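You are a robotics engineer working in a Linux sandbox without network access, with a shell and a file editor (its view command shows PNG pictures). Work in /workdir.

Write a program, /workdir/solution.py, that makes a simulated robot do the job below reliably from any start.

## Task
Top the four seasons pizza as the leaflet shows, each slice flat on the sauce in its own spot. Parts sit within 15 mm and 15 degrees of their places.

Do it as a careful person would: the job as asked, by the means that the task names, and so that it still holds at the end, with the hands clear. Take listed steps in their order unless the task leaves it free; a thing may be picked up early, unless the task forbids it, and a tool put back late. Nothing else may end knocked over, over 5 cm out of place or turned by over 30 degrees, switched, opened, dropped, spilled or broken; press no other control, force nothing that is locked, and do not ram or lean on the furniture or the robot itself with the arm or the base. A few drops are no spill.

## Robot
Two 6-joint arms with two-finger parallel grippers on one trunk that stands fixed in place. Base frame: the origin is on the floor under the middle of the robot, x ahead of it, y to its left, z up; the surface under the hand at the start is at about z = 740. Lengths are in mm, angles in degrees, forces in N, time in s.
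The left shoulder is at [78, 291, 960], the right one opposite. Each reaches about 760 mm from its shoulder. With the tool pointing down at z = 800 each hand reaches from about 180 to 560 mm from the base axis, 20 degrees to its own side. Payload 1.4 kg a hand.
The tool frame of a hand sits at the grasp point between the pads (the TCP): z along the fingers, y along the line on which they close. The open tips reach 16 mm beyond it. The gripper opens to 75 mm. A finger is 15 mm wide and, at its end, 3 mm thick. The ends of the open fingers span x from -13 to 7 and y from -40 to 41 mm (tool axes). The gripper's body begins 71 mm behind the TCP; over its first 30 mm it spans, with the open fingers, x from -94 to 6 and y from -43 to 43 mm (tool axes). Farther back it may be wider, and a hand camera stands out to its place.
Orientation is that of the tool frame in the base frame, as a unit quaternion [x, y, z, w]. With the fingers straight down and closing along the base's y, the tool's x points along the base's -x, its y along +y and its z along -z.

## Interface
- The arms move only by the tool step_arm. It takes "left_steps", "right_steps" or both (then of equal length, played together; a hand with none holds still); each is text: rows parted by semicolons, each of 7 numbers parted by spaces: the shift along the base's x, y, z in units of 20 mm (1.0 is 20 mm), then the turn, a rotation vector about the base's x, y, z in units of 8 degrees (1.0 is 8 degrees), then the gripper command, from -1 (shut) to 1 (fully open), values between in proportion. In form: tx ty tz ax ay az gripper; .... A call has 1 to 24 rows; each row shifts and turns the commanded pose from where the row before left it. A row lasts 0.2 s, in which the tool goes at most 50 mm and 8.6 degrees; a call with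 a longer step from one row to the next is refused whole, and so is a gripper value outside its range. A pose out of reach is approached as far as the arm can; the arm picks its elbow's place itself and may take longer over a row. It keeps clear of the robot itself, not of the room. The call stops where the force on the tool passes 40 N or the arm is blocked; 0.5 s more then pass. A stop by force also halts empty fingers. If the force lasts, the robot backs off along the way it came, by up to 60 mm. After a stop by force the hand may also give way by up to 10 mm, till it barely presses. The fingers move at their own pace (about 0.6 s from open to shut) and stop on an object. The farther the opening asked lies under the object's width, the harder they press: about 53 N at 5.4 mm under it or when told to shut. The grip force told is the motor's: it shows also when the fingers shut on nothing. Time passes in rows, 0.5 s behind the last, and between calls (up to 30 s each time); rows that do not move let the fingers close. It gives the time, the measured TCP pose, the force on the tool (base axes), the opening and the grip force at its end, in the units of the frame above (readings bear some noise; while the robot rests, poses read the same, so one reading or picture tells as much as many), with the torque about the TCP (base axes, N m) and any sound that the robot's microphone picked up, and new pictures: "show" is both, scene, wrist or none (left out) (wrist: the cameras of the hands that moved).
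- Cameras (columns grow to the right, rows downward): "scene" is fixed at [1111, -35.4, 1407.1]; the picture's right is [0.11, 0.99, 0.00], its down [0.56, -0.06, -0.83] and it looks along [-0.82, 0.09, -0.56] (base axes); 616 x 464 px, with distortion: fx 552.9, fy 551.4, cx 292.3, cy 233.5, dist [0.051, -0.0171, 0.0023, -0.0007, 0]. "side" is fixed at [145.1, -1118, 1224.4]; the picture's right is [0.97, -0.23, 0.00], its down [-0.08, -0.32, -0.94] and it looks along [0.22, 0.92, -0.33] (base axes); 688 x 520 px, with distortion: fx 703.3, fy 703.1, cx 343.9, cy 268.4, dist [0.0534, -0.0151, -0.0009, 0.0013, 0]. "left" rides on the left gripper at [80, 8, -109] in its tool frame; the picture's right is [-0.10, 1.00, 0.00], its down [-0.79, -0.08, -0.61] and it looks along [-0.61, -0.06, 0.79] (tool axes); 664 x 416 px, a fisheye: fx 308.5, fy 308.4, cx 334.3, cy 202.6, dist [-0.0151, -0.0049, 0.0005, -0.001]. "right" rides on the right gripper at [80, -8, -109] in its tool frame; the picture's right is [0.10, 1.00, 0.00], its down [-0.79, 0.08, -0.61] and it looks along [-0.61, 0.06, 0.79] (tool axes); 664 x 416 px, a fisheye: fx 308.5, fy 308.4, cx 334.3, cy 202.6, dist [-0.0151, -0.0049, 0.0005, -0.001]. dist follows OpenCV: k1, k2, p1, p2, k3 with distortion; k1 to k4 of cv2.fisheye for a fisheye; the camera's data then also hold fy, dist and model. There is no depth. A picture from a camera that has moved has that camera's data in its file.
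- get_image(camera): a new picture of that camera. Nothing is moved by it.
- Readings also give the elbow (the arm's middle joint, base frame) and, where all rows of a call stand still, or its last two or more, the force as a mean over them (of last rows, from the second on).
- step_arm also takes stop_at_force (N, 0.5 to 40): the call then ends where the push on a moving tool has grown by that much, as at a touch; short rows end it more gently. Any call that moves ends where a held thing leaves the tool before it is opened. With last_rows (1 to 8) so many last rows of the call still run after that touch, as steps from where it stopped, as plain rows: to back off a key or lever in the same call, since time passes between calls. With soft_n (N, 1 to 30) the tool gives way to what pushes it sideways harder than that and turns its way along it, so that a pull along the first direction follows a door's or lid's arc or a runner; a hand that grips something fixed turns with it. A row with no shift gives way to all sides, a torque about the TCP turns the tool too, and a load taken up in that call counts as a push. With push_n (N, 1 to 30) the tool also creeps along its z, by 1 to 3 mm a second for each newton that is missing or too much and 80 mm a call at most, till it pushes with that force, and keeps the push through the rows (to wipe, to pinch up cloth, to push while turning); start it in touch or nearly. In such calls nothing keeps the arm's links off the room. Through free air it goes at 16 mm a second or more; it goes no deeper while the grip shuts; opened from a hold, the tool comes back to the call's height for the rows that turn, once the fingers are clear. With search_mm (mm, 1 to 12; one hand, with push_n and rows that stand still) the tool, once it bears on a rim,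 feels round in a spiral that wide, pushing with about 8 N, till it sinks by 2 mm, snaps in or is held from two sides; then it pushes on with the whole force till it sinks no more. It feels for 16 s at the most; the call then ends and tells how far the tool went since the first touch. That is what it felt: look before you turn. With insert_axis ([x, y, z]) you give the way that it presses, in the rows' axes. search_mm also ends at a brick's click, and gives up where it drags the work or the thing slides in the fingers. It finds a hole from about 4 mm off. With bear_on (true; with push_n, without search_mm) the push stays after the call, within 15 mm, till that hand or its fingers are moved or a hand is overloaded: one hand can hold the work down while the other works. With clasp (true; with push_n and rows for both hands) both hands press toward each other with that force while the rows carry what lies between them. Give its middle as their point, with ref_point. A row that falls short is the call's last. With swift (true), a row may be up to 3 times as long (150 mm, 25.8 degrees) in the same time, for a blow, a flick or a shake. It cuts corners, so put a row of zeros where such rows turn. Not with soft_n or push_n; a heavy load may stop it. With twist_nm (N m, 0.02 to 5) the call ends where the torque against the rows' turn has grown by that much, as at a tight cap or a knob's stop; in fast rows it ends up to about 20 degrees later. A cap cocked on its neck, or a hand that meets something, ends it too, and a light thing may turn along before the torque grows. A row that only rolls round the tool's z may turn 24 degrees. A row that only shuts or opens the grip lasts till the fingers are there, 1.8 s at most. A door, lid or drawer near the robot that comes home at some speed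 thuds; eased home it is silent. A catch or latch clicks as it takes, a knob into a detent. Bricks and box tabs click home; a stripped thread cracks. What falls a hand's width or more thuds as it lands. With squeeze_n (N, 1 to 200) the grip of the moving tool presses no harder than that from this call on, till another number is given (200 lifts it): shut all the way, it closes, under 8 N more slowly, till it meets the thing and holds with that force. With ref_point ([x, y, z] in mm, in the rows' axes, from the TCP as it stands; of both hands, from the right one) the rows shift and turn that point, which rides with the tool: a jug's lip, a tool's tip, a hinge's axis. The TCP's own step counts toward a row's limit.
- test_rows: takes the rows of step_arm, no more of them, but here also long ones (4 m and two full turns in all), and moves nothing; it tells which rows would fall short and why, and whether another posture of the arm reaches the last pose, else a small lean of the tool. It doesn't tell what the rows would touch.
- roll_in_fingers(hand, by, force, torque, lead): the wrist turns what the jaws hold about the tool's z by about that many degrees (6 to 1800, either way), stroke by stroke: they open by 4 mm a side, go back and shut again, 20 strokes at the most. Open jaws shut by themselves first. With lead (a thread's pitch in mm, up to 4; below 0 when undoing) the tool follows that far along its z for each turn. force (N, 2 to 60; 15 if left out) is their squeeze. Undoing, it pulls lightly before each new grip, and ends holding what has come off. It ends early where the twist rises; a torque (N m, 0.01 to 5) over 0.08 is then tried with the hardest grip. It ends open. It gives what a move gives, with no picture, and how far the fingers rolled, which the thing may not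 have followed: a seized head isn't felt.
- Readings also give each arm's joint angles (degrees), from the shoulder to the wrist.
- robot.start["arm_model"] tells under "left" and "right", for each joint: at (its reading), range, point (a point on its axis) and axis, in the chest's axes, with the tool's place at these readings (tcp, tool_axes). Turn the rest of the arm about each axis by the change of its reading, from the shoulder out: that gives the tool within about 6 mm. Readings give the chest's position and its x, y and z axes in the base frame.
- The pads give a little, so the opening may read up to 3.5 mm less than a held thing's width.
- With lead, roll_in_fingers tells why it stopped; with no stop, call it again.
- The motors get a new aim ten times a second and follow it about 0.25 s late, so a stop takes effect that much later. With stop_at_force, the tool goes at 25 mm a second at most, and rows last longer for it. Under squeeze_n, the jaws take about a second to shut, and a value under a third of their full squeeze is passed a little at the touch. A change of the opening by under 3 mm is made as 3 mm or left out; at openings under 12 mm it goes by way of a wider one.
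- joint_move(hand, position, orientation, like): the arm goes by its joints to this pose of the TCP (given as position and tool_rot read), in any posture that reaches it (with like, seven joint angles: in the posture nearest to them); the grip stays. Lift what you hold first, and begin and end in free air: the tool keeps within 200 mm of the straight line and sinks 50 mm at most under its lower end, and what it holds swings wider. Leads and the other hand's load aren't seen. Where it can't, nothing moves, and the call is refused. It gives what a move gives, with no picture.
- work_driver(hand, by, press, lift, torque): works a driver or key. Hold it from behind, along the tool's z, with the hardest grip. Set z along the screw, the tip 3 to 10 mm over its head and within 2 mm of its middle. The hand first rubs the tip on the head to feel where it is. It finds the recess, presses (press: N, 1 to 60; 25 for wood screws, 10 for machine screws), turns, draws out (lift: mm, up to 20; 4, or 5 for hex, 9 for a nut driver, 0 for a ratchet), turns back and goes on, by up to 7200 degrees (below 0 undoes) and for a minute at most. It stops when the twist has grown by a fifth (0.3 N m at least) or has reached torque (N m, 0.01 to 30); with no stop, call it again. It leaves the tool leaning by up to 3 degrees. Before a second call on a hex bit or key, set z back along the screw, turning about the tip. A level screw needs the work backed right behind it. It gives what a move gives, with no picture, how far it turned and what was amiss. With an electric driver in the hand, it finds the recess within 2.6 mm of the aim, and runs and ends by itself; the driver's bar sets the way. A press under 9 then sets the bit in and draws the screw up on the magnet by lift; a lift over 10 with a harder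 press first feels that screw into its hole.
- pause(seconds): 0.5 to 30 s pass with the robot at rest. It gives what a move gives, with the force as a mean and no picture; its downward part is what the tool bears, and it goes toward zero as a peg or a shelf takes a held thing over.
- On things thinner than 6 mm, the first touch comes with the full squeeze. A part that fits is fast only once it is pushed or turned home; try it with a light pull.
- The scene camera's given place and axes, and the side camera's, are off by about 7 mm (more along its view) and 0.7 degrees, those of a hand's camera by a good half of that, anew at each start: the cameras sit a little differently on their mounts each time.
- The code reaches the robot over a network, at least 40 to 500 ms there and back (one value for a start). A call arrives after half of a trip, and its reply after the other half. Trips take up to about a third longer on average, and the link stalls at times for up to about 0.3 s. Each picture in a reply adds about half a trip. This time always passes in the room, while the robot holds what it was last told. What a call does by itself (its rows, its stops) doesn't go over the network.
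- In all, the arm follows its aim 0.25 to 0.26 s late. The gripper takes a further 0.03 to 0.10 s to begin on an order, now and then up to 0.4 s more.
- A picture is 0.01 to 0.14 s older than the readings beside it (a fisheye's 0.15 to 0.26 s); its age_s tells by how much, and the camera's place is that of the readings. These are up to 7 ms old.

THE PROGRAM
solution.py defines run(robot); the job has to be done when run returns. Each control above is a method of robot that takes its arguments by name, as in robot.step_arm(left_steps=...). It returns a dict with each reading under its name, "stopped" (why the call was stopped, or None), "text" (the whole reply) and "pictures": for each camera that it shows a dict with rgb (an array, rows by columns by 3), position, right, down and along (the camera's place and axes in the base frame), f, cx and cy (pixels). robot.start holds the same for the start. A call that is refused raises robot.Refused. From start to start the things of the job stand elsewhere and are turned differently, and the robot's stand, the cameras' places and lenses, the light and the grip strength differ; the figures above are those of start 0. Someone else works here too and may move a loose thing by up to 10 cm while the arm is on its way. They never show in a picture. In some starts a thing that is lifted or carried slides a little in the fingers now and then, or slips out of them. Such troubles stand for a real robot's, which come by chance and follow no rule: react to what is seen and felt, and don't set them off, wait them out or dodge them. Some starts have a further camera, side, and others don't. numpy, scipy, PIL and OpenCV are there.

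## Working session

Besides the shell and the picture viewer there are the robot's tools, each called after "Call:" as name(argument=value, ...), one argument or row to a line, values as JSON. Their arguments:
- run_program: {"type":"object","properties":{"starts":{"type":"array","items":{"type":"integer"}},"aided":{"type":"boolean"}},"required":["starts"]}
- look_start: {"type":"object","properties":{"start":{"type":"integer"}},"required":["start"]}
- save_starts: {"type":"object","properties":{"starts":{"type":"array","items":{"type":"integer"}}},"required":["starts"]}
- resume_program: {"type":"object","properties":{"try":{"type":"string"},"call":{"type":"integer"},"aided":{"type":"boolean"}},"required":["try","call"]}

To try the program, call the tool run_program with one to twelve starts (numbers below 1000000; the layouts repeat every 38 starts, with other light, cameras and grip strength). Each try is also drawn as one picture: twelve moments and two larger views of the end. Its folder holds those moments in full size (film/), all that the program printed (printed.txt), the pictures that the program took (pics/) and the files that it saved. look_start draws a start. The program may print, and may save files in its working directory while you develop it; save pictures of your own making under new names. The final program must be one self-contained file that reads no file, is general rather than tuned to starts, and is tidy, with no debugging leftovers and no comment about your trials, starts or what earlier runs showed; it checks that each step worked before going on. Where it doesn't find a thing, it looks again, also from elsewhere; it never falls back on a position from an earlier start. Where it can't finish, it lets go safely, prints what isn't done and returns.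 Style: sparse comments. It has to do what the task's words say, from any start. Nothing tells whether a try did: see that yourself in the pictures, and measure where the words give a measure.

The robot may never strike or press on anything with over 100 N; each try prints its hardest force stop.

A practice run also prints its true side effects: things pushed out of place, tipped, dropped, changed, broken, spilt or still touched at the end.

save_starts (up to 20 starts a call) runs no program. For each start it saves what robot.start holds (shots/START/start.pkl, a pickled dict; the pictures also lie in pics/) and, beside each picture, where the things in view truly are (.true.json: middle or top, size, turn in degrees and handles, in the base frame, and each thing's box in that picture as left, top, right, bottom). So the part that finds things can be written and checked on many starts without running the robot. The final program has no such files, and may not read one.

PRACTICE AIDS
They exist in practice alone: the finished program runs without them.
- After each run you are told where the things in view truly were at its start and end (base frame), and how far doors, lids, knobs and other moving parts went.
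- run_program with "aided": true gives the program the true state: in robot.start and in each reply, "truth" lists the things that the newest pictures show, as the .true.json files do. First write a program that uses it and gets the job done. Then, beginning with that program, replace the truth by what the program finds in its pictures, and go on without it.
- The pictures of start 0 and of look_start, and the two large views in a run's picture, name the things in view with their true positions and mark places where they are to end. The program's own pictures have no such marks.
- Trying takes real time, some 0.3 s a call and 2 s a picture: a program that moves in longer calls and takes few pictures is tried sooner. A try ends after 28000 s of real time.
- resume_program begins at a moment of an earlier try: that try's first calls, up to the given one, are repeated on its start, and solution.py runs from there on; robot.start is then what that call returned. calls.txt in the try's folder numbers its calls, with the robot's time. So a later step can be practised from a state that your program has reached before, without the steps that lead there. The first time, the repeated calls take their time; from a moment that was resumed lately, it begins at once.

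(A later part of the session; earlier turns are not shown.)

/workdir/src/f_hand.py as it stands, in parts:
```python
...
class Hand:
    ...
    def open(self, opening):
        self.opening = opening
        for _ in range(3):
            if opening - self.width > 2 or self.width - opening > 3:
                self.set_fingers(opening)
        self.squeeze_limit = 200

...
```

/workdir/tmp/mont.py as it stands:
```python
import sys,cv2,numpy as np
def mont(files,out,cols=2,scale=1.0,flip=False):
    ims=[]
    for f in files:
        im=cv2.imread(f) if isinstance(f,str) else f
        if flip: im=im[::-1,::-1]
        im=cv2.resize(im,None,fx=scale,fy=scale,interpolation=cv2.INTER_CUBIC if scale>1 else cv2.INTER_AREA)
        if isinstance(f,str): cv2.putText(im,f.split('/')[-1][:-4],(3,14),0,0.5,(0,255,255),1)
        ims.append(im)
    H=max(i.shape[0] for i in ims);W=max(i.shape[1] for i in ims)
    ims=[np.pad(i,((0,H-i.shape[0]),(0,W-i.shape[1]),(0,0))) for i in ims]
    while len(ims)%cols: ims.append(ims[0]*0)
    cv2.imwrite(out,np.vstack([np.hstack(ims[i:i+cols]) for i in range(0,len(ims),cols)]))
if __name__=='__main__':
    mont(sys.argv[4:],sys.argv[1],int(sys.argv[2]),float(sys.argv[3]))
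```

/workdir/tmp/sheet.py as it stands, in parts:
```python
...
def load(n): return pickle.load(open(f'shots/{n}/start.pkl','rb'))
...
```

```bash
cd /workdir && ls runs/ | tail -8 && for d in runs/018_*; do echo $d; grep -A6 "^RES" $d/trace.txt | grep -v "^[0-9]" | cut -c1-260 | head -60; done
```

```text
015_start0
015_start4
016_start0
016_start4
017_start0
017_start4
018_start0
018_start5
runs/018_start0
RES tomato W40.0 yaw46 22 1.8>1.8/0.1 -0.1>-1.1/0.3 8.0>8.1/0.1 1.0>1.1/0.0 | -0.8>-1.5/1.7 1.0>1.4/0.1 | -0.5>-1.5/0.6 ^-1.2>-1.5/1.3 v-1.2>-1.5/0.1 7.2>7.4/0.0 0.2>0.3/0.1 
     -1.6>-2.3/2.1 0.2>0.7/0.0 | -1.1>0.7/0.0 6.4>6.6/0.1 -0.6>-0.4/0.3 | -2.2>-3.0/3.5 -0.6>0.0/0.0 
     -1.9>-2.6/2.5 -0.6>0.3/0.1 | -1.6>-2.3/2.2 -0.6>-2.3/1.8 | -4.1>-4.1/5.5! ^-3.8>-4.1/5.2 v-3.8>-4.1/5.5 -0.6>0.0/0.0 
     -1.9>0.0/0.0 5.6>5.9/0.1 -1.4>-1.1/0.2 | -3.0>-3.4/3.2 -1.4>-0.4/0.1 | -2.2>-3.0/2.5 -1.4>-3.0/2.5 
     -4.9>-4.9/5.5! -1.4>-1.9/0.7 | -3.8>-4.1/3.8! -1.4>-1.1/0.1 | 8.0>8.1/0.1
RES mozzarella W46.0 yaw10 27 1.8>2.1/0.1 0.2>2.1/0.1 8.0>8.0/0.1 1.0>1.0/0.0 | -0.9>-1.6/1.8 1.0>1.4/0.0 | -0.5>-1.2/0.8 ^-0.9>-1.2/1.6 v-0.9>-1.2/1.4 8.0>7.6/0.0 1.0>0.6/0.1 
     -1.2>-2.0/1.6 1.0>1.0/0.0 | -0.9>1.0/0.1 7.2>6.9/0.1 0.2>-0.1/0.1 | -2.0>-2.7/3.1 0.2>0.2/0.0 
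     -1.6>-2.3/2.0 0.2>0.6/0.0 | -1.2>-2.0/1.4 0.2>1.0/0.1 | -0.9>-1.6/1.3 ^-1.3>-1.6/1.0 v-1.3>-1.6/1.2 0.2>1.4/0.0 
     -0.5>1.4/0.1 6.4>6.2/0.0 -0.6>-0.9/0.1 | -2.8>-3.1/2.6 -0.6>-0.1/0.1 | -2.0>-2.7/2.3 -0.6>0.2/0.0 
     -1.6>-2.3/1.9 -0.6>-2.3/1.6 | -4.1>-4.2/5.6! -0.6>-0.1/0.1 | 8.0>7.6/0.1
--
RES tomato W40.0 yaw72 77 1.8>2.2/0.1 0.4>2.2/0.0 8.0>8.1/0.1 1.0>1.1/0.1 | -0.8>1.1/0.0 7.2>7.0/0.0 0.2>0.0/0.1 | -1.9>0.0/0.0 ^0.3>0.0/0.1 v0.3>0.0/0.1 6.4>5.9/0.0 -0.6>-1.1/0.1 
     -3.0>-3.4/3.6 6.4>6.6/0.0 -0.6>-0.4/0.0 | -2.2>-3.0/2.8 -0.6>0.0/0.1 | -1.9>-2.6/2.4 -0.6>0.3/0.1 
     -1.6>-2.3/1.4 -0.6>-2.3/1.4 | -4.1>-4.1/4.7! -0.6>0.0/0.0 | -1.9>0.0/0.2 ^0.3>0.0/0.1 v0.3>0.0/0.0 5.6>5.9/0.1 -1.4>-1.1/0.7 
     -3.0>-3.7/2.9 -1.4>-0.8/0.0 | -2.6>-3.4/2.6 -1.4>-0.4/0.1 | -2.2>-3.0/1.9 -1.4>-3.0/2.4 
     -4.9>-4.9/5.0! -1.4>-1.1/0.0 | -3.0>-3.7/2.2! -1.4>-0.8/0.0 | 8.0>8.5/0.1
RES courgette W36.0 yaw0 82 1.8>1.7/0.1 -0.1>-1.2/1.8 8.8>8.8/0.1 1.8>1.7/0.1 | -0.1>-0.9/1.4 8.8>9.1/0.0 1.8>2.5/0.5 | 0.6>2.5/0.8 ^2.8>2.1/0.1 v2.8>2.1/0.0 8.0>8.0/0.1 1.0>1.4/0.1 
     -0.5>1.4/0.2 7.2>7.3/0.1 0.2>0.3/0.1 | -1.6>-2.0/3.9 0.2>1.0/0.1 | -0.9>-1.6/3.4 0.2>-1.6/2.7 
     -3.5>-3.1/8.2 0.2>-0.1/0.0 | -2.0>-2.3/4.6 0.2>0.6/0.1 | -1.2>-1.6/2.9 ^-1.3>-1.6/2.7 v-1.3>-1.6/3.1 7.2>7.3/0.1 0.2>0.3/0.0 
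     -1.6>-2.3/2.4 0.2>0.6/0.0 | -1.2>-2.0/2.2 0.2>1.4/0.1 | -0.5>1.4/0.0 -0.6>1.4/0.1 
     -0.5>1.4/0.0 -1.4>-1.6/0.9 | -3.5>-3.4/7.2! -1.4>-0.5/0.2 | 8.0>7.7/0.0
--
RES mushroom W34.1 yaw-56 133 1.8>1.4/0.2 -0.5>1.4/0.1 8.0>8.4/0.0 1.0>1.4/0.1 | -0.5>1.4/0.1 7.2>7.3/0.1 0.2>0.7/0.7 | -1.2>-1.5/4.1 ^-1.2>-1.5/4.5 v-1.2>-1.5/4.4 0.2>1.4/0.0 
     -0.5>1.4/0.1 6.4>6.2/0.0 -0.6>-0.4/1.3! | -2.3>-2.7/5.5! -0.6>0.7/0.1 | -1.2>0.7/0.1 5.6>5.5/0.0 -1.4>-2.3/4.3! 
     -4.2>-4.1/6.3! -1.4>-1.2/0.0 | -3.1>-3.4/2.9! 5.6>5.5/0.1 -1.4>-1.5/0.3 | -3.4>-3.8/4.7! ^-3.5>-3.8/3.6 v-3.5>-3.8/4.2 -1.4>-0.4/0.0 
     -2.3>-0.4/0.1 4.8>4.4/0.0 -2.2>-2.3/1.2 | -4.2>-4.1/6.0! -2.2>-1.2/0.2 | -3.1>-3.0/0.0 -3.0>-3.0/0.1 
     -4.9>-6.0/0.1 -3.8>-3.0/0.0 | -4.9>-6.0/0.0 -4.6>-6.0/0.0 | 8.0>8.1/0.0
RES olive W18.6 yaw14 137 3.0>3.2/0.0 1.3>3.2/0.0 9.2>9.2/0.1 2.2>2.1/0.1 | 0.2>-0.5/1.9 9.2>9.5/0.0 2.2>2.5/0.0 | 0.6>-0.1/1.5 ^0.2>-0.1/1.2 v0.2>-0.1/1.6 2.2>2.9/0.0 
     1.0>0.3/1.8 9.2>9.2/0.1 2.2>2.1/0.0 | 0.2>-0.5/2.6 2.2>2.5/0.0 | 0.6>-0.1/1.7 9.2>8.8/0.1 2.2>1.8/0.0 
     -0.1>-0.5/3.1 2.2>2.5/0.1 | 0.6>2.5/0.0 8.4>8.4/0.0 1.4>1.4/0.1 | -0.5>-0.8/4.2 ^-0.5>-0.8/4.1 v-0.5>-0.8/3.5 1.4>2.1/0.1 
     0.2>-0.8/0.1 7.6>6.9/0.1 0.6>0.3/0.1 | -1.6>0.3/0.1 -0.2>0.3/0.1 | -1.6>0.3/0.0 -1.0>0.3/0.2 
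     -1.6>0.3/0.0 -1.8>0.3/0.0 | -1.6>0.3/0.1 -2.6>-3.1/0.0 | 8.0>8.0/0.0
--
RES tomato W40.0 yaw78 185 1.8>2.2/0.1 0.4>-0.8/0.0 8.0>8.1/0.0 1.0>1.1/0.0 | -0.8>-1.9/0.2 7.2>7.4/0.1 0.2>0.3/0.0 | -1.6>0.3/0.0 ^0.6>0.3/0.1 v0.6>0.3/0.0 6.4>6.2/0.0 -0.6>-0.8/0.0 
     -2.6>-3.4/1.3 -0.6>-0.4/0.1 | -2.2>-0.4/0.0 5.6>5.5/0.1 -1.4>-1.5/0.0 | -3.4>-1.5/0.1 4.8>4.4/0.0 -2.2>-2.6/0.7 
     -4.5>-4.9/3.3 -2.2>-1.9/0.0 | -3.8>-4.5/2.2 -2.2>-1.5/0.1 | -3.4>-4.1/1.8! ^-3.8>-4.5/0.1 v-3.8>-4.5/0.0 4.0>3.7/0.2 -3.0>-3.4/1.1 
     -5.2>-6.0/0.8 -3.0>-3.0/0.2 | -4.9>-6.0/0.1 -3.8>-3.0/0.0 | -4.9>-6.0/0.0 -4.6>-6.0/0.1 
     -7.9>-8.9/0.0 -5.4>-4.9/0.1 | -6.8>-4.9/0.0 -6.2>-4.9/0.1 | 8.0>8.1/0.2
RES courgette W36.0 yaw0 189 1.8>1.7/0.1 -0.1>-1.2/0.1 8.0>7.7/0.1 1.0>0.6/0.1 | -1.2>-2.0/0.9 8.0>8.0/0.1 1.0>1.0/0.1 | -0.9>1.0/0.1 ^1.3>1.0/0.0 v1.3>1.0/0.1 7.2>6.9/0.1 0.2>-0.1/0.0 
     -2.0>-2.7/1.3 0.2>0.3/0.0 | -1.6>0.3/0.1 6.4>6.2/0.1 -0.6>-0.9/0.0 | -2.8>-3.1/3.5 6.4>5.8/0.1 -0.6>-0.1/0.1 
     -2.0>-2.7/2.4 -0.6>0.3/0.0 | -1.6>-2.3/0.8 -0.6>-2.3/1.9 | -4.1>-4.2/7.0! ^-3.9>-4.2/6.7 v-3.9>-4.2/7.1 6.4>5.8/0.1 -0.6>-1.2/0.0 
     -3.1>-3.4/3.5 -0.6>-0.5/0.1 | -2.4>-3.1/2.2 -0.6>-0.1/0.0 | -2.0>-2.7/1.7 -0.6>0.3/0.0 
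     -1.6>-2.3/1.0 -0.6>0.6/0.1 | -1.2>-2.3/0.8 -0.6>-2.3/0.8 | 8.0>7.7/0.0
--
RES mushroom W34.1 yaw-56 237 1.8>1.8/0.2 -0.1>-0.8/1.5 8.8>9.2/0.0 1.8>2.2/0.1 | 0.3>-0.4/1.2 8.8>8.4/0.1 1.8>1.4/0.1 | -0.5>-1.2/2.3 ^-0.9>-1.2/2.6 v-0.9>-1.2/2.2 8.8>8.8/0.1 1.8>1.8/0.1 
     -0.1>-0.8/1.1 8.8>9.2/0.0 1.8>2.2/0.0 | 0.3>-0.4/1.5 8.8>8.4/0.1 1.8>1.4/0.1 | -0.5>-1.2/2.4 8.8>8.8/0.1 1.8>1.8/0.0 
     -0.1>-0.8/1.7 8.8>9.2/0.1 1.8>2.2/0.0 | 0.3>-0.4/1.0 8.8>8.4/0.1 1.8>1.4/0.0 | -0.5>-1.2/1.7 ^-0.9>-1.2/2.2 v-0.9>-1.2/2.4 8.8>8.8/0.1 1.8>1.8/0.1 
     -0.1>-0.8/2.2 8.8>9.2/0.1 1.8>2.2/0.1 | 0.3>-0.4/1.1 1.8>2.5/0.1 | 0.6>-0.4/1.0 1.8>2.5/0.1 
     0.6>-0.1/0.7 1.8>2.9/0.0 | 1.0>-0.1/1.1 1.8>-0.1/0.8 | 8.0>8.1/0.1
RES olive W18.6 yaw16 241 3.0>3.2/0.1 1.3>3.2/0.1 9.2>9.2/0.0 2.2>2.1/0.1 | 0.2>-0.8/0.1 8.4>8.0/0.0 1.4>1.0/0.0 | -0.9>-2.0/0.0 ^-1.7>-2.0/0.0 v-1.7>-2.0/0.1 7.6>6.9/0.0 0.6>0.3/0.0 
     -1.6>0.3/0.0 6.8>6.9/0.0 -0.2>0.3/0.1 | -1.6>0.3/0.0 6.0>6.2/0.1 -1.0>-0.8/0.1 | -2.7>-0.8/0.0 5.2>5.1/0.1 -1.8>-2.0/0.0 
     -3.8>-4.9/0.1 4.4>4.0/0.0 -2.6>-3.1/0.1 | -5.0>-6.0/0.0 3.6>3.2/0.1 -3.4>-3.1/0.0 | -5.0>-6.0/0.1 ^-5.7>-6.0/0.1 v-5.7>-6.0/0.0 2.8>3.2/0.1 -4.2>-3.8/0.0 
     -5.7>-3.8/0.1 2.0>2.1/0.1 -5.0>-4.9/0.0 | -6.8>-7.9/0.0 -5.8>-4.9/0.0 | -6.8>-7.9/0.1 -6.6>-7.9/0.1 
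     -9.8>-9.4/0.1 -7.4>-7.1/0.0 | -9.0>-8.2/0.0 -8.2>-8.2/0.0 | 8.0>7.7/0.0
--
RES mushroom W34.1 yaw-56 293 1.8>2.2/0.0 0.3>2.2/0.0 8.0>8.1/0.0 1.0>1.0/0.0 | -0.9>-1.5/3.0 1.0>1.4/0.0 | -0.5>-1.2/2.0 ^-0.9>-1.2/2.4 v-0.9>-1.2/2.1 1.0>2.2/0.1 
     0.3>2.2/0.1 7.2>7.0/0.0 0.2>-0.1/0.5 | -2.0>-2.3/4.1! 0.2>1.0/0.0 | -0.9>-1.5/3.1! 0.2>-1.5/2.8 
     -3.4>-3.4/6.7! 0.2>0.7/0.0 | -1.2>-1.9/3.1 0.2>1.0/0.1 | -0.9>-1.5/1.6 ^-1.2>-1.5/1.8 v-1.2>-1.5/1.6 0.2>-1.5/1.5 
     -3.4>-3.4/6.6! 0.2>0.7/0.1 | -1.2>0.7/0.1 -0.6>0.7/0.1 | -1.2>0.7/0.1 -1.4>0.7/0.1 
     -1.2>0.7/0.0 -2.2>-1.9/2.3! | -3.8>-3.8/6.6! -2.2>-3.8/6.3 | 8.0>8.1/0.0
runs/018_start5
RES tomato W40.0 yaw-83 27 -99.0>-2.6/2.4 ^-99.0>-2.6/1.9 v-99.0>-2.6/2.4 6.0>5.4/0.1 | -99.0>-3.5/4.7 ^-3.2>-3.5/4.3 v-3.2>-3.5/5.0 6.0>5.5/0.1 
     -99.0>-1.2/1.0 ^-99.0>-1.2/0.9 v-99.0>-1.2/1.3 6.0>5.7/0.1 | -99.0>-1.2/0.9 ^-0.9>-1.2/0.5 v-0.9>-1.2/0.8 6.0>5.8/0.1 
     -99.0>-1.0/0.8 ^-99.0>-1.0/0.6 v-99.0>-1.0/0.6 6.0>6.0/0.1 | -99.0>-2.6/2.6 ^-2.3>-2.6/1.7 v-2.3>-2.6/3.0 6.0>6.6/0.1 
     -99.0>-2.8/2.7 ^-99.0>-2.8/3.0 v-99.0>-2.8/3.1 6.0>6.2/0.0 | -99.0>-2.3/2.5 ^-2.0>-2.3/2.4 v-2.0>-2.3/2.7 6.0>5.7/0.0 
     8.0>8.7/0.9
RES mozzarella W46.0 yaw0 31 -99.0>-2.3/3.0 ^-99.0>-2.3/3.6 v-99.0>-2.3/3.3 6.0>5.7/0.0 | -99.0>-1.0/1.6 ^-0.7>-1.0/1.2 v-0.7>-1.0/1.7 6.0>5.8/0.0 
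     -99.0>-2.3/4.1 ^-99.0>-2.3/3.7 v-99.0>-2.3/3.4 6.0>5.7/0.1 | -99.0>-2.4/3.4 ^-2.1>-2.4/4.3 v-2.1>-2.4/4.1 6.0>5.6/0.0 
     -99.0>-2.6/3.9 ^-99.0>-2.6/4.2 v-99.0>-2.6/4.3 6.0>5.6/0.1 | -99.0>-1.1/1.1 ^-0.8>-1.2/2.1 v-0.8>-1.1/1.8 6.0>5.8/0.0 
     -99.0>-2.4/3.7 ^-99.0>-2.4/3.6 v-99.0>-2.4/3.4 6.0>5.6/0.1 | -99.0>-2.6/4.5 ^-2.3>-2.6/4.5 v-2.3>-2.6/4.0 6.0>5.5/0.1 
     8.0>8.5/0.0
--
RES tomato W40.0 yaw-3 73 -99.0>-1.1/1.0 ^-99.0>-1.1/1.1 v-99.0>-1.1/0.9 6.0>5.8/0.0 | -99.0>-2.6/2.7 ^-2.3>-2.6/2.3 v-2.3>-2.6/1.8 6.0>6.6/0.0 
     -99.0>-2.1/1.8 ^-99.0>-2.1/2.3 v-99.0>-2.1/2.0 6.0>5.8/0.1 | -99.0>-2.6/3.5 ^-2.3>-2.6/3.4 v-2.3>-2.6/2.7 6.0>6.6/0.0 
     -99.0>-3.5/4.9 ^-99.0>-3.5/5.1 v-99.0>-4.8/12.6 6.0>6.3/0.1 | -99.0>-2.6/0.8 ^-2.3>-3.6/1.6 v-2.3>-3.6/1.5 6.0>6.4/0.0 
     -99.0>-3.4/2.0 ^-99.0>-3.4/1.3 v-99.0>-3.4/1.2 6.0>5.6/0.0 | -99.0>-3.2/1.2 ^-2.9>-3.2/1.5 v-2.9>-3.2/1.3 6.0>5.8/0.1 
     8.0>8.8/0.0
RES courgette W36.0 yaw-8 78 -99.0>-2.6/5.4 ^-99.0>-2.3/5.1 v-99.0>-2.2/5.0 6.0>5.8/0.0 | -99.0>-3.2/0.0 ^-2.9>-3.2/7.8 v-2.9>-3.2/7.7 6.0>5.8/0.2 
     -99.0>-1.0/1.2 ^-99.0>-1.0/1.0 v-99.0>-1.0/0.9 6.0>6.0/0.0 | -99.0>-1.0/1.2 ^-0.7>-1.0/0.7 v-0.7>-1.0/0.9 6.0>6.1/0.1 
     -99.0>-2.0/4.4 ^-99.0>-2.0/4.7 v-99.0>-2.0/4.4 6.0>6.0/0.0 | -99.0>-2.2/4.4 ^-1.9>-2.2/3.9 v-1.9>-2.2/4.6 6.0>5.9/0.1 
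     -99.0>-2.2/4.3 ^-99.0>-2.2/4.6 v-99.0>-2.2/4.4 6.0>5.8/0.1 | -99.0>-1.0/0.6 ^-0.7>-1.0/0.9 v-0.7>-1.0/0.8 6.0>6.1/0.2 
     8.0>9.1/0.0
--
RES mushroom W34.1 yaw-47 119 -99.0>-0.1/1.2 ^-99.0>-0.1/0.7 v-99.0>-0.1/0.7 6.0>5.9/0.1 | -99.0>-3.4/6.5 ^-3.1>-2.9/0.0 v-3.1>-2.9/0.1 6.0>6.1/0.1 
     -99.0>-5.3/3.5 ^-99.0>-5.3/3.2 v-99.0>-5.3/3.3 6.0>5.7/0.1 | -99.0>-6.3/5.5 ^-6.0>-5.7/0.1 v-6.0>-5.5/0.3 6.0>6.5/0.1 
     -99.0>-7.9/3.0! ^-99.0>-7.9/2.6 v-99.0>-7.9/2.9 6.0>6.0/0.1 | -99.0>-8.2/3.7 ^-7.9>-8.2/4.0 v-7.9>-8.2/4.1 6.0>5.7/0.1 
     -99.0>-7.0/1.3 ^-99.0>-7.0/0.8 v-99.0>-7.0/1.0 6.0>6.0/0.0 | -99.0>-8.2/3.8 ^-7.9>-8.2/3.7 v-7.9>-8.2/4.0 6.0>5.7/0.1 
     8.0>8.9/0.0
RES olive W18.6 yaw1 124 -99.0>-0.1/2.0 ^-99.0>-0.1/2.3 v-99.0>-0.1/1.8 6.0>5.9/0.0 | -99.0>0.2/1.3 ^0.5>0.2/0.6 v0.5>0.2/1.4 6.0>6.2/0.0 
     -99.0>0.5/0.8 ^-99.0>0.4/0.8 v-99.0>0.5/1.1 6.0>6.5/0.0 | -99.0>-0.4/0.9 ^-0.1>-0.4/0.1 v-0.1>-0.4/0.8 6.0>5.6/0.0 
     -99.0>-18.6/2.5! ^-99.0>-18.6/2.4 v-99.0>-18.6/1.5 6.0>6.4/0.1 | -99.0>-18.6/0.0 ^-18.3>-18.6/0.0 v-18.3>-18.6/0.1 6.0>6.4/0.0 
     -99.0>-18.6/29.0 ^-99.0>-18.6/29.0 v-99.0>-18.6/29.2 6.0>6.4/0.1 | -99.0>-18.6/0.1 ^-18.3>-18.6/0.1 v-18.3>-18.6/0.1 6.0>6.4/0.1 
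     8.0>6.4/0.0
--
RES tomato W40.0 yaw90 170 -99.0>-3.3/3.3 ^-99.0>-3.3/3.8 v-99.0>-3.3/3.3 6.0>5.7/0.1 | -99.0>-6.2/8.9 ^-5.9>-5.3/0.0 v-5.9>-10.2/24.8 6.0>6.2/0.0 
     -99.0>-11.0/3.4 ^-99.0>-11.0/4.2 v-99.0>-11.0/3.2 6.0>6.0/0.0 | -99.0>-9.6/1.5 ^-9.3>-9.6/1.1 v-9.3>-9.6/1.1 6.0>6.3/0.0 
     -99.0>-11.0/3.5 ^-99.0>-11.0/3.4 v-99.0>-11.0/3.1 6.0>6.0/0.1 | -99.0>-11.1/4.3 ^-10.8>-11.1/3.7 v-10.8>-11.1/3.8 6.0>5.8/0.0 
     -99.0>-11.7/6.5 ^-99.0>-12.2/4.5 v-99.0>-12.0/4.9 6.0>6.0/0.0 | -99.0>-9.9/0.9 ^-9.6>-9.9/0.5 v-9.6>-9.9/0.5 6.0>6.1/0.0 
     8.0>9.1/0.1
RES courgette W36.0 yaw-19 175 -99.0>-2.2/5.2 ^-99.0>-2.2/4.9 v-99.0>-2.5/6.2 6.0>5.8/0.0 | -99.0>-2.6/7.9 ^-2.3>-1.8/2.5 v-2.3>-1.8/3.3 6.0>6.2/0.1 
     -99.0>-1.9/4.6 ^-99.0>-1.9/5.1 v-99.0>-1.9/4.6 6.0>6.0/0.0 | -99.0>-2.2/5.4 ^-1.9>-1.7/2.0 v-1.9>-1.8/1.7 6.0>6.2/0.0 
     -99.0>-1.9/4.4 ^-99.0>-2.0/4.1 v-99.0>-2.0/4.1 6.0>6.0/0.1 | -99.0>-2.2/4.6 ^-1.9>-2.2/4.6 v-1.9>-2.2/4.2 6.0>5.9/0.0 
     -99.0>-2.2/4.7 ^-99.0>-2.2/4.2 v-99.0>-2.2/4.8 6.0>5.8/0.0 | -99.0>-2.4/5.1 ^-2.1>-2.0/2.2 v-2.1>-2.0/1.9 6.0>6.0/0.0 
     8.0>8.9/0.0
--
RES mushroom W34.1 yaw-48 218 -99.0>0.1/0.9 ^-99.0>-4.1/13.8 v-99.0>-6.7/4.2 6.0>6.3/0.1 | -99.0>-5.4/1.1 ^-5.1>-5.4/1.5 v-5.1>-5.4/1.9 6.0>5.6/0.0 
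     -99.0>-5.9/2.2 ^-99.0>-5.9/2.0 v-99.0>-5.9/2.3 6.0>6.0/0.0 | -99.0>-5.5/1.8 ^-5.2>-5.5/1.7 v-5.2>-5.5/1.7 6.0>6.5/0.1 
     -99.0>-6.0/2.6 ^-99.0>-6.0/2.3 v-99.0>-6.0/2.8 6.0>6.0/0.0 | -99.0>-5.7/1.7 ^-5.4>-5.5/1.7 v-5.4>-5.5/1.6 6.0>6.3/0.1 
     -99.0>-5.4/1.2 ^-99.0>-5.4/1.0 v-99.0>-5.4/1.6 6.0>5.6/0.0 | -99.0>-6.0/2.4 ^-5.7>-6.0/2.4 v-5.7>-5.9/2.6 6.0>6.0/0.0 
     8.0>9.0/0.2
--
RES mushroom W34.1 yaw-48 259 -99.0>-5.1/11.6 ^-99.0>-8.4/4.5 v-99.0>-8.4/4.3 6.0>5.6/0.0 | -99.0>-10.5/13.9 ^-10.2>-9.9/2.5 v-10.2>-9.9/2.0 6.0>6.0/0.1 
     -99.0>-9.6/1.7 ^-99.0>-9.6/1.8 v-99.0>-9.6/2.2 6.0>6.5/0.1 | -99.0>-11.1/6.8 ^-10.8>-11.3/3.5 v-10.8>-11.3/4.1 6.0>5.7/0.0 
     -99.0>-10.0/0.4 ^-99.0>-10.0/1.3 v-99.0>-10.0/1.2 6.0>6.0/0.2 | -99.0>-11.2/3.0 ^-10.9>-11.2/3.9 v-10.9>-11.2/3.3 6.0>5.7/0.1 
     -99.0>-11.4/4.7 ^-99.0>-11.3/4.6 v-99.0>-11.3/4.0 6.0>5.6/0.1 | -99.0>-11.5/4.2 ^-11.2>-11.5/4.7 v-11.2>-11.4/4.5 6.0>5.6/0.0 
     8.0>8.5/0.1
```

```bash
cd /workdir && cat > tmp/st.py <<'EOF'
import pickle,sys,numpy as np
for run in sys.argv[1:]:
    L=pickle.load(open(f'runs/{run}/log.pkl','rb'))
    n=0
    for i,(name,kw,r) in enumerate(L):
        if r.get('stopped'):
            n+=1
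            if n>6: break
            print(run,i,r['stopped'][:200])
            for j in range(i-1,min(i+3,len(L))):
                nm,k,q=L[j]
                if nm!='step_arm': continue
                s=[]
                for side in('left','right'):
                    if side+'_steps' in k:
                        rows=np.array([[float(x) for x in row.split()] for row in k[side+'_steps'].split(';')])
                        s.append(f"{side[0]} n{len(rows)} d{np.round(rows[:,:3].sum(0)*20,1)} g{(rows[-1,6]+1)*37.5:.1f} -> {q[side+'_position']} w{q[side+'_width']} F{q[side+'_finger_force']}")
                print('   ',j,q['time'],' | '.join(s))
EOF
python3 tmp/st.py 016_start0 016_start4 018_start0 2>&1 | cut -c1-230 | head -80
```

```text
016_start0 14 stopped in row 11 (left hand): the held thing left the tool; the commanded pose is now the measured one
    13 31.7 l n3 d[0. 0. 0.] g0.0 -> [365.0, 158.6, 774.4] w17.0 F5.8
    14 35.3 l n15 d[145.2 -22.6   0.7] g0.0 -> [453.0, 155.5, 776.5] w14.4 F5.3
    15 36.4 l n1 d[0. 0. 0.] g32.0 -> [453.1, 155.7, 776.4] w31.4 F0.1
    16 37.8 l n4 d[ 1.1 -2.7 32.2] g32.0 -> [453.0, 155.2, 804.4] w31.4 F0.2
016_start0 47 stopped in row 2 (right hand): the held thing left the tool; the commanded pose is now the measured one
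    46 93.2 r n1 d[0. 0. 0.] g45.0 -> [509.7, -210.3, 760.9] w45.1 F1.0
    47 94.5 r n2 d[0. 0. 0.] g43.8 -> [511.3, -209.4, 760.6] w42.5 F5.7
    48 98.6 r n17 d[-86.2 256.   27.6] g43.8 -> [425.6, 46.6, 790.2] w42.5 F4.9
016_start0 108 stopped in row 2 (left hand): the held thing left the tool; the commanded pose is now the measured one
    107 191.1 l n2 d[0. 0. 0.] g34.5 -> [222.6, 411.0, 756.0] w34.4 F0.3
    108 192.5 l n2 d[0. 0. 0.] g33.0 -> [222.0, 410.6, 755.9] w32.2 F4.6
    109 198.0 l n24 d[ 181.4 -209.1   46.2] g33.0 -> [401.8, 202.7, 802.1] w32.2 F4.3
    110 200.2 l n8 d[ 57.3 -64.4 -15.7] g33.0 -> [461.3, 138.3, 787.2] w32.2 F4.7
016_start0 168 stopped in row 2 (left hand): the held thing left the tool; the commanded pose is now the measured one
    167 293.1 l n2 d[0. 0. 0.] g36.0 -> [464.8, 133.5, 774.3] w36.3 F0.1
    168 294.7 l n2 d[0. 0. 0.] g34.5 -> [464.7, 133.0, 774.4] w34.4 F1.0
    169 296.4 l n2 d[0. 0. 0.] g33.3 -> [464.6, 133.4, 774.6] w32.9 F4.7
    170 298.9 l n9 d[-4.5  2.7 14.3] g33.3 -> [460.9, 136.2, 791.2] w32.9 F4.8
016_start0 169 stopped in row 2 (left hand): the held thing left the tool; the commanded pose is now the measured one
    168 294.7 l n2 d[0. 0. 0.] g34.5 -> [464.7, 133.0, 774.4] w34.4 F1.0
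    169 296.4 l n2 d[0. 0. 0.] g33.3 -> [464.6, 133.4, 774.6] w32.9 F4.7
    170 298.9 l n9 d[-4.5  2.7 14.3] g33.3 -> [460.9, 136.2, 791.2] w32.9 F4.8
016_start0 206 stopped in row 2 (left hand): the held thing left the tool; the commanded pose is now the measured one
    205 356.3 l n2 d[0. 0. 0.] g36.0 -> [464.2, 140.0, 774.5] w35.9 F0.9
    206 357.5 l n2 d[0. 0. 0.] g34.7 -> [464.2, 139.7, 774.5] w33.7 F4.3
    207 359.5 l n6 d[-4.7  2.  12.6] g34.7 -> [461.7, 141.3, 791.2] w33.7 F4.0
016_start4 27 stopped in row 3 (left hand): the held thing left the tool; the commanded pose is now the measured one
    26 59.9 l n1 d[ 1.4 -1.2  5.1] g38.0 -> [594.2, 79.9, 782.4] w38.1 F0.0
    27 62.9 l n3 d[0. 0. 0.] g0.0 -> [597.7, 77.5, 790.5] w0.0 F0.3
    28 64.2 l n3 d[0. 0. 0.] g0.0 -> [597.8, 77.5, 790.5] w0.0 F0.2
    29 65.5 l n3 d[0. 0. 0.] g0.0 -> [597.8, 77.5, 790.5] w0.0 F0.2
016_start4 57 stopped in row 7 (left hand): the held thing left the tool; the commanded pose is now the measured one
    56 122.1 l n3 d[0. 0. 0.] g0.0 -> [595.5, 80.7, 783.5] w14.4 F3.9
    57 124.5 l n18 d[-141.4 -138.2    0.9] g0.0 -> [566.2, 25.4, 790.8] w0.0 F40.5
    58 125.7 l n1 d[0. 0. 0.] g32.0 -> [566.7, 24.7, 791.1] w32.0 F0.1
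    59 127.2 l n4 d[ 1.   0.1 28.5] g32.0 -> [566.0, 25.3, 813.5] w32.0 F0.1
016_start4 66 stopped in row 3 (left hand): the held thing left the tool; the commanded pose is now the measured one
    65 139.5 l n2 d[ 4.1  0.9 10.5] g38.0 -> [576.1, 39.4, 781.2] w37.8 F0.0
    66 142.7 l n3 d[0. 0. 0.] g0.0 -> [580.7, 40.0, 790.6] w0.0 F0.4
    67 144.0 l n3 d[0. 0. 0.] g0.0 -> [580.7, 39.8, 790.8] w0.0 F0.7
    68 145.3 l n3 d[0. 0. 0.] g0.0 -> [580.8, 39.8, 790.8] w0.0 F0.7
016_start4 77 stopped in row 11 (left hand): the held thing left the tool; the commanded pose is now the measured one
    76 162.2 l n3 d[0. 0. 0.] g0.0 -> [577.2, 40.3, 780.6] w15.7 F5.8
    77 166.1 l n15 d[ -86.2 -114.3   11.4] g0.0 -> [526.6, -40.2, 789.1] w0.0 F0.0
    78 167.2 l n1 d[0. 0. 0.] g32.0 -> [527.7, -44.4, 790.6] w32.0 F0.1
    79 168.7 l n4 d[ 2.8  1.9 28.8] g32.0 -> [526.9, -39.1, 810.8] w32.0 F0.0
016_start4 87 stopped in row 10 (right hand): the held thing left the tool; the commanded pose is now the measured one
    86 186.1 r n3 d[0. 0. 0.] g0.0 -> [601.9, 24.7, 779.2] w15.7 F5.7
    87 189.3 r n16 d[-133.9 -100.9    7.3] g0.0 -> [531.0, -50.1, 788.6] w0.0 F13.9
    88 190.4 r n1 d[0. 0. 0.] g32.0 -> [531.0, -50.2, 788.5] w32.0 F0.1
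    89 191.7 r n3 d[ 1.3  1.5 23.8] g32.0 -> [532.3, -50.1, 808.5] w32.0 F0.0
016_start4 110 stopped in row 4 (left hand): the held thing left the tool; the commanded pose is now the measured one
    109 234.2 l n3 d[0. 0. 0.] g0.0 -> [512.5, -91.4, 783.6] w16.0 F4.6
    110 235.8 l n15 d[-107.6   62.3    7.5] g0.0 -> [483.1, -84.8, 790.8] w0.0 F6.2
    111 236.9 l n1 d[0. 0. 0.] g32.0 -> [484.9, -85.3, 793.0] w32.0 F0.1
    112 238.4 l n4 d[ 0.3 -1.3 28.6] g32.0 -> [483.3, -83.7, 812.4] w32.0 F0.1
018_start0 49 stopped in row 1 (left hand): the held thing left the tool; the commanded pose is now the measured one
    48 71.9 l n1 d[0. 0. 0.] g39.4 -> [470.2, 379.8, 758.6] w37.7 F1.8 | r n1 d[0. 0. 0.] g46.2 -> [513.5, -209.7, 763.5] w47.0 F0.1
    49 72.9 l n1 d[0. 0. 0.] g35.9 -> [470.2, 379.8, 758.6] w35.9 F5.5 | r n1 d[0. 0. 0.] g45.1 -> [513.5, -209.7, 763.5] w44.4 F1.3
    50 73.8 l n1 d[ 0.  0. 10.] g36.2 -> [466.3, 379.6, 763.9] w35.9 F5.2 | r n1 d[ 0.  0. 10.] g44.7 -> [510.3, -210.3, 766.7] w44.4 F1.0
    51 74.6 l n1 d[  0.   0. -10.] g36.2 -> [471.3, 379.1, 762.4] w35.9 F5.5 | r n1 d[  0.   0. -10.] g44.7 -> [513.8, -209.0, 767.0] w44.4 F1.2
018_start0 60 stopped in row 1 (left hand): the held thing left the tool; the commanded pose is now the measured one
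    59 83.0 l n1 d[0. 0. 0.] g38.6 -> [470.1, 379.7, 759.1] w37.0 F2.5 | r n1 d[0. 0. 0.] g45.4 -> [513.5, -209.5, 765.3] w46.2 F0.0
    60 84.1 l n1 d[0. 0. 0.] g35.1 -> [470.2, 379.7, 759.1] w35.1 F5.5 | r n1 d[0. 0. 0.] g44.4 -> [513.6, -209.5, 765.3] w43.7 F1.9
    61 85.5 l n1 d[0. 0. 0.] g38.6 -> [470.1, 379.8, 759.1] w38.1 F0.7 | r n1 d[0. 0. 0.] g45.4 -> [513.6, -209.5, 765.4] w43.7 F1.6
    62 86.5 l n1 d[0. 0. 0.] g36.3 -> [470.0, 379.9, 759.1] w35.9 F3.8 | r n1 d[0. 0. 0.] g41.9 -> [513.6, -209.5, 765.4] w41.8 F5.6
018_start0 62 stopped in row 1 (right hand): the held thing left the tool; the commanded pose is now the measured one
    61 85.5 l n1 d[0. 0. 0.] g38.6 -> [470.1, 379.8, 759.1] w38.1 F0.7 | r n1 d[0. 0. 0.] g45.4 -> [513.6, -209.5, 765.4] w43.7 F1.6
    62 86.5 l n1 d[0. 0. 0.] g36.3 -> [470.0, 379.9, 759.1] w35.9 F3.8 | r n1 d[0. 0. 0.] g41.9 -> [513.6, -209.5, 765.4] w41.8 F5.6
    63 87.9 l n1 d[0. 0. 0.] g38.6 -> [470.0, 380.0, 759.1] w38.9 F0.1 | r n1 d[0. 0. 0.] g45.4 -> [513.6, -209.5, 765.4] w45.9 F0.1
    64 88.9 l n1 d[0. 0. 0.] g48.0 -> [470.0, 380.0, 759.1] w48.1 F0.1 | r n1 d[0. 0. 0.] g54.0 -> [513.6, -209.5, 765.4] w53.6 F0.1
018_start0 103 stopped in row 1 (left hand): the held thing left the tool; the commanded pose is now the measured one
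    102 131.4 l n1 d[0. 0. 0.] g39.4 -> [355.8, 395.6, 760.6] w37.7 F1.4 | r n1 d[0. 0. 0.] g36.2 -> [500.8, -290.2, 759.2] w35.9 F0.0
    103 132.6 l n1 d[0. 0. 0.] g35.9 -> [354.8, 395.0, 760.6] w35.9 F4.7 | r n1 d[0. 0. 0.] g34.1 -> [500.6, -290.8, 759.2] w33.7 F4.6
    104 134.0 l n1 d[0. 0. 0.] g39.4 -> [354.7, 395.0, 760.6] w40.0 F0.0 | r n1 d[0. 0. 0.] g36.2 -> [500.7, -290.4, 759.4] w36.6 F0.1
    105 135.3 l n1 d[0. 0. 0.] g38.1 -> [354.7, 395.0, 760.6] w40.0 F0.2 | r n1 d[0. 0. 0.] g34.8 -> [500.7, -290.4, 759.4] w34.4 F2.9
018_start0 116 stopped in row 1 (left hand): the held thing left the tool; the commanded pose is now the measured one
    115 151.1 l n1 d[0. 0. 0.] g38.6 -> [355.5, 395.4, 762.0] w37.0 F2.4 | r n1 d[0. 0. 0.] g35.4 -> [502.2, -290.8, 763.5] w37.4 F0.1
    116 152.2 l n1 d[0. 0. 0.] g35.1 -> [356.0, 395.2, 761.9] w35.1 F5.0 | r n1 d[0. 0. 0.] g35.5 -> [502.2, -290.8, 763.5] w37.4 F0.0
```

```bash
cd /workdir && sed -n '/def _crust/,/^def _exp/p' tmp/exp_grip.py; for d in runs/017_*; do echo $d; grep "^RES crust\|^CRUST\|RES.*pitch" $d/trace.txt | cut -c1-260 | head -30; done; cat tmp/sub.py tmp/rp.py
```

```text
def _crust(robot, job):
    global LEAFLET_UP
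    w = job.world
    job.look_at_base(job.hands[1], w.base.xy)
    def stroke(self, hand, stances, dz, mode):
        base = self.world.base
        before = base.pose[0]
        hand.opening = 38
        self.use(hand).travel(at_height(stances[0], stances[0, 2] + 22))
        hand.open(38); hand.look()
        if base not in self.world.things or norm(base.pose[0] - before) > 12: return base.xy
        stances = stances + np.r_[base.pose[0] - before, 0, 0]
        hand.shift(at_height(stances[0], stances[0, 2] + 4), 2)
        stances[:, 2] += dz
        hand.move(stances[0], pace=15, again=True)
        z0, m0 = hand.reading[0][2], hand.miss()
        if mode == 'sq': hand.shut()
        else: hand.set_fingers(mode + 6); hand.set_fingers(mode + 3, mode)
        z1, w1, f1 = hand.reading[0][2], hand.width, hand.squeeze
        T = lambda: [t for t in _log[-1][2]['truth'] if t['name'] == 'pizza base'][0]
        t0 = T(); ok = None; end = base.xy
        if hand.width > 9:
            ok = hand.move(*stances[1:], pace=20)
            end = hand.stance[:2] + turned(base.xy - stances[0, :2], hand.stance[3] - stances[0, 3])
        t1 = T()
        _say('CRUST pitch %d dz %.1f %s missz %.1f rise %.1f w %.1f F %.1f -> %s w %.1f F %.1f missz %.1f turn %.0f of %.0f' % (stances[0, 4], dz, mode, m0[2], z1 - z0, w1, f1, ok, hand.width, hand.squeeze, hand.miss()[2], wrap(t1['yaw'] - t0['yaw']), stances[-1, 3] - stances[0, 3]), t1['centre'], t1['tilt'])
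        hand.open(32); hand.rise()
        return end
    conds = [(-3, 'sq'), (-3, 15.5), (-6, 'sq'), (-6, 15.5), (-3, 14.5), (-3, 'sq'), (-3, 15.5), (-6, 14.5), (-6, 'sq'), (-3, 14.5), (-6, 15.5), (-1, 15.5), (-3, 'sq'), (-3, 15), (-6, 15), (-3, 15), (-6, 'sq')]
    for dz, mode in conds:
        if abs(wrap(w.base.yaw + LEAFLET_UP)) < 30: LEAFLET_UP += 150
        plan = job.plan_stroke(job.seat())
        job.find_base(stroke(job, *plan, dz, mode))

def _exp(robot):
runs/017_start0
runs/017_start4
CRUST pitch 36 dz -3.0 sq missz -1.4 rise 0.5 w 15.7 F 5.1 -> False w 13.1 F 5.2 missz 0.0 turn -26 of -50 [510.0, 113.0, 762.0] 0
CRUST pitch 36 dz -3.0 15.5 missz -2.9 rise 0.2 w 16.3 F 3.1 -> True w 16.3 F 4.0 missz -3.1 turn -50 of -50 [534.0, 57.0, 761.0] 0
CRUST pitch 26 dz -6.0 sq missz -5.8 rise 0.9 w 15.7 F 6.8 -> True w 15.4 F 5.4 missz -7.1 turn -29 of -38 [480.0, 46.0, 762.0] 0
CRUST pitch 14 dz -6.0 15.5 missz -6.2 rise 0.4 w 13.4 F 40.5 -> True w 16.3 F 6.5 missz -11.8 turn -38 of -45 [518.0, 49.0, 761.0] 0
CRUST pitch 14 dz -3.0 14.5 missz -4.6 rise 9.1 w 14.1 F 0.1 -> True w 14.1 F 0.1 missz -8.8 turn -9 of -40 [502.0, 44.0, 762.0] 0
CRUST pitch 14 dz -3.0 sq missz -5.8 rise 0.7 w 15.4 F 6.4 -> True w 15.7 F 6.2 missz -6.6 turn -22 of -30 [516.0, 84.0, 762.0] 0
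CRUST pitch 36 dz -3.0 15.5 missz -1.6 rise 0.2 w 16.0 F 5.2 -> False w 15.0 F 0.0 missz 0.0 turn -9 of -50 [505.0, 68.0, 762.0] 0
CRUST pitch 36 dz -6.0 14.5 missz -5.8 rise 0.5 w 16.0 F 8.5 -> True w 15.4 F 6.1 missz -6.7 turn -34 of -40 [463.0, 28.0, 762.0] 0
CRUST pitch 14 dz -6.0 sq missz -4.5 rise 1.2 w 15.4 F 7.0 -> True w 15.7 F 5.4 missz -4.9 turn -37 of -45 [510.0, 55.0, 762.0] 0
CRUST pitch 26 dz -3.0 14.5 missz -5.7 rise 0.0 w 15.7 F 6.8 -> True w 15.0 F 4.1 missz -8.4 turn -29 of -38 [464.0, 36.0, 762.0] 0
CRUST pitch 14 dz -6.0 15.5 missz -8.9 rise 0.6 w 15.7 F 2.3 -> True w 16.3 F 5.7 missz -8.8 turn -47 of -50 [513.0, 54.0, 762.0] 0
CRUST pitch 26 dz -1.0 15.5 missz 0.1 rise 0.4 w 15.0 F 8.5 -> True w 14.4 F 6.3 missz -2.8 turn -30 of -35 [466.0, 30.0, 762.0] 1
CRUST pitch 14 dz -3.0 sq missz -3.4 rise 0.4 w 16.0 F 5.2 -> True w 16.6 F 5.7 missz -3.2 turn -45 of -50 [508.0, 55.0, 762.0] 0
CRUST pitch 36 dz -3.0 15 missz -3.3 rise 1.0 w 15.7 F 5.9 -> False w 14.7 F 0.0 missz 0.0 turn -20 of -35 [485.0, 24.0, 762.0] 0
CRUST pitch 14 dz -6.0 15 missz -6.4 rise 0.4 w 15.4 F 3.2 -> True w 15.7 F 3.4 missz -7.1 turn -43 of -50 [535.0, 61.0, 761.0] 0
CRUST pitch 36 dz -3.0 15 missz -7.4 rise 0.4 w 15.0 F 0.0 -> True w 15.0 F 1.0 missz -10.5 turn -8 of -50 [522.0, 35.0, 762.0] 0
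CRUST pitch 14 dz -6.0 sq missz -6.0 rise 1.5 w 15.4 F 6.0 -> True w 15.4 F 5.1 missz -7.3 turn -33 of -42 [472.0, 65.0, 762.0] 0
def sub(path, *pairs):
    s=open(path).read()
    for a,b in pairs:
        assert s.count(a)==1,(path,a,s.count(a))
        s=s.replace(a,b)
    open(path,'w').write(s)
"""perception replay: rp.py RUN [indices to draw...]"""
import sys,pickle,time; sys.path.insert(0,'tmp')
from mont import mont
exec(''.join(open(f'src/{f}.py').read() for f in('a_geom','b_arm','c_view','d_shapes','e_world','f_hand','g_job','z_dev')))
np.set_printoptions(linewidth=200,suppress=True,precision=2)
def draw(hand,tag,k=1):
    v=hand.view; im=cv2.resize(np.clip(v.rgb[...,::-1]*(.75+.45*v.free[...,None]),0,255).astype('u1'),None,fx=k,fy=k,interpolation=cv2.INTER_CUBIC)
    for t in hand.world.things+([hand.held] if hand.held else []):
        for p in v.project(placed(t.pose,t.shape.outline(eye_of(v,t.pose))[0]))[::1+(k<2)]: cv2.circle(im,tuple(int(x) for x in ((p+.5)*k)),0 if k<2 else 1,(0,255,0) if t.seen_in(v) else (255,0,255))
    cv2.putText(im,str(tag),(3,14),0,.5,(0,255,255),1); return im
def replay(run,show=(),each=None):
    L=pickle.load(open(f'runs/{run}/log.pkl','rb')); _log.clear(); _lines.clear()
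    class Rb: start=L[0][2]
    job=Job(Rb); H={h.side:h for h in job.hands}; ims=[]; _log.append(L[0])
    for i,(name,kw,r) in list(enumerate(L))[1:]:
        _log.append((name,kw,r))
        if name=='step_arm':
            h=H['left' if 'left_steps' in kw else 'right']; h.read(r); w=job.world
            pad=placed(h.pose(),PAD)
            if h.squeeze>1.6 and not h.held:
                c=[t for t in w.slices() if norm(t.pose[0]-pad)<20]
                if c: h.held=c[0]; h.hold=joined(inverted(h.pose()),c[0].pose); w.forget(c[0])
                elif h.width<22 and w.base: w.forget_base()
            elif h.held and h.squeeze<.4:
                t=h.held; h.held=None; t.pose=joined(h.pose(),h.hold)
                if w.base and norm(t.xy-w.base.xy)<110: w.lay(t.shape,(lifted(t.xy,w.base.pose[0][2]-SINK+t.shape.height),spin(UP*np.radians(t.yaw))))
        elif kw.get('camera') in H:
            h=H[kw['camera']]; h.look(r['pictures'][h.side])
            if i in show: ims.append(draw(h,i))
            if each: each(i,h,r)
    return job,ims
if __name__=='__main__':
    t0=time.time(); job,ims=replay(sys.argv[1],list(map(int,sys.argv[2:]))); print('\n'.join(_lines),time.time()-t0)
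    if ims: mont(ims,'tmp/a.png',2)
```

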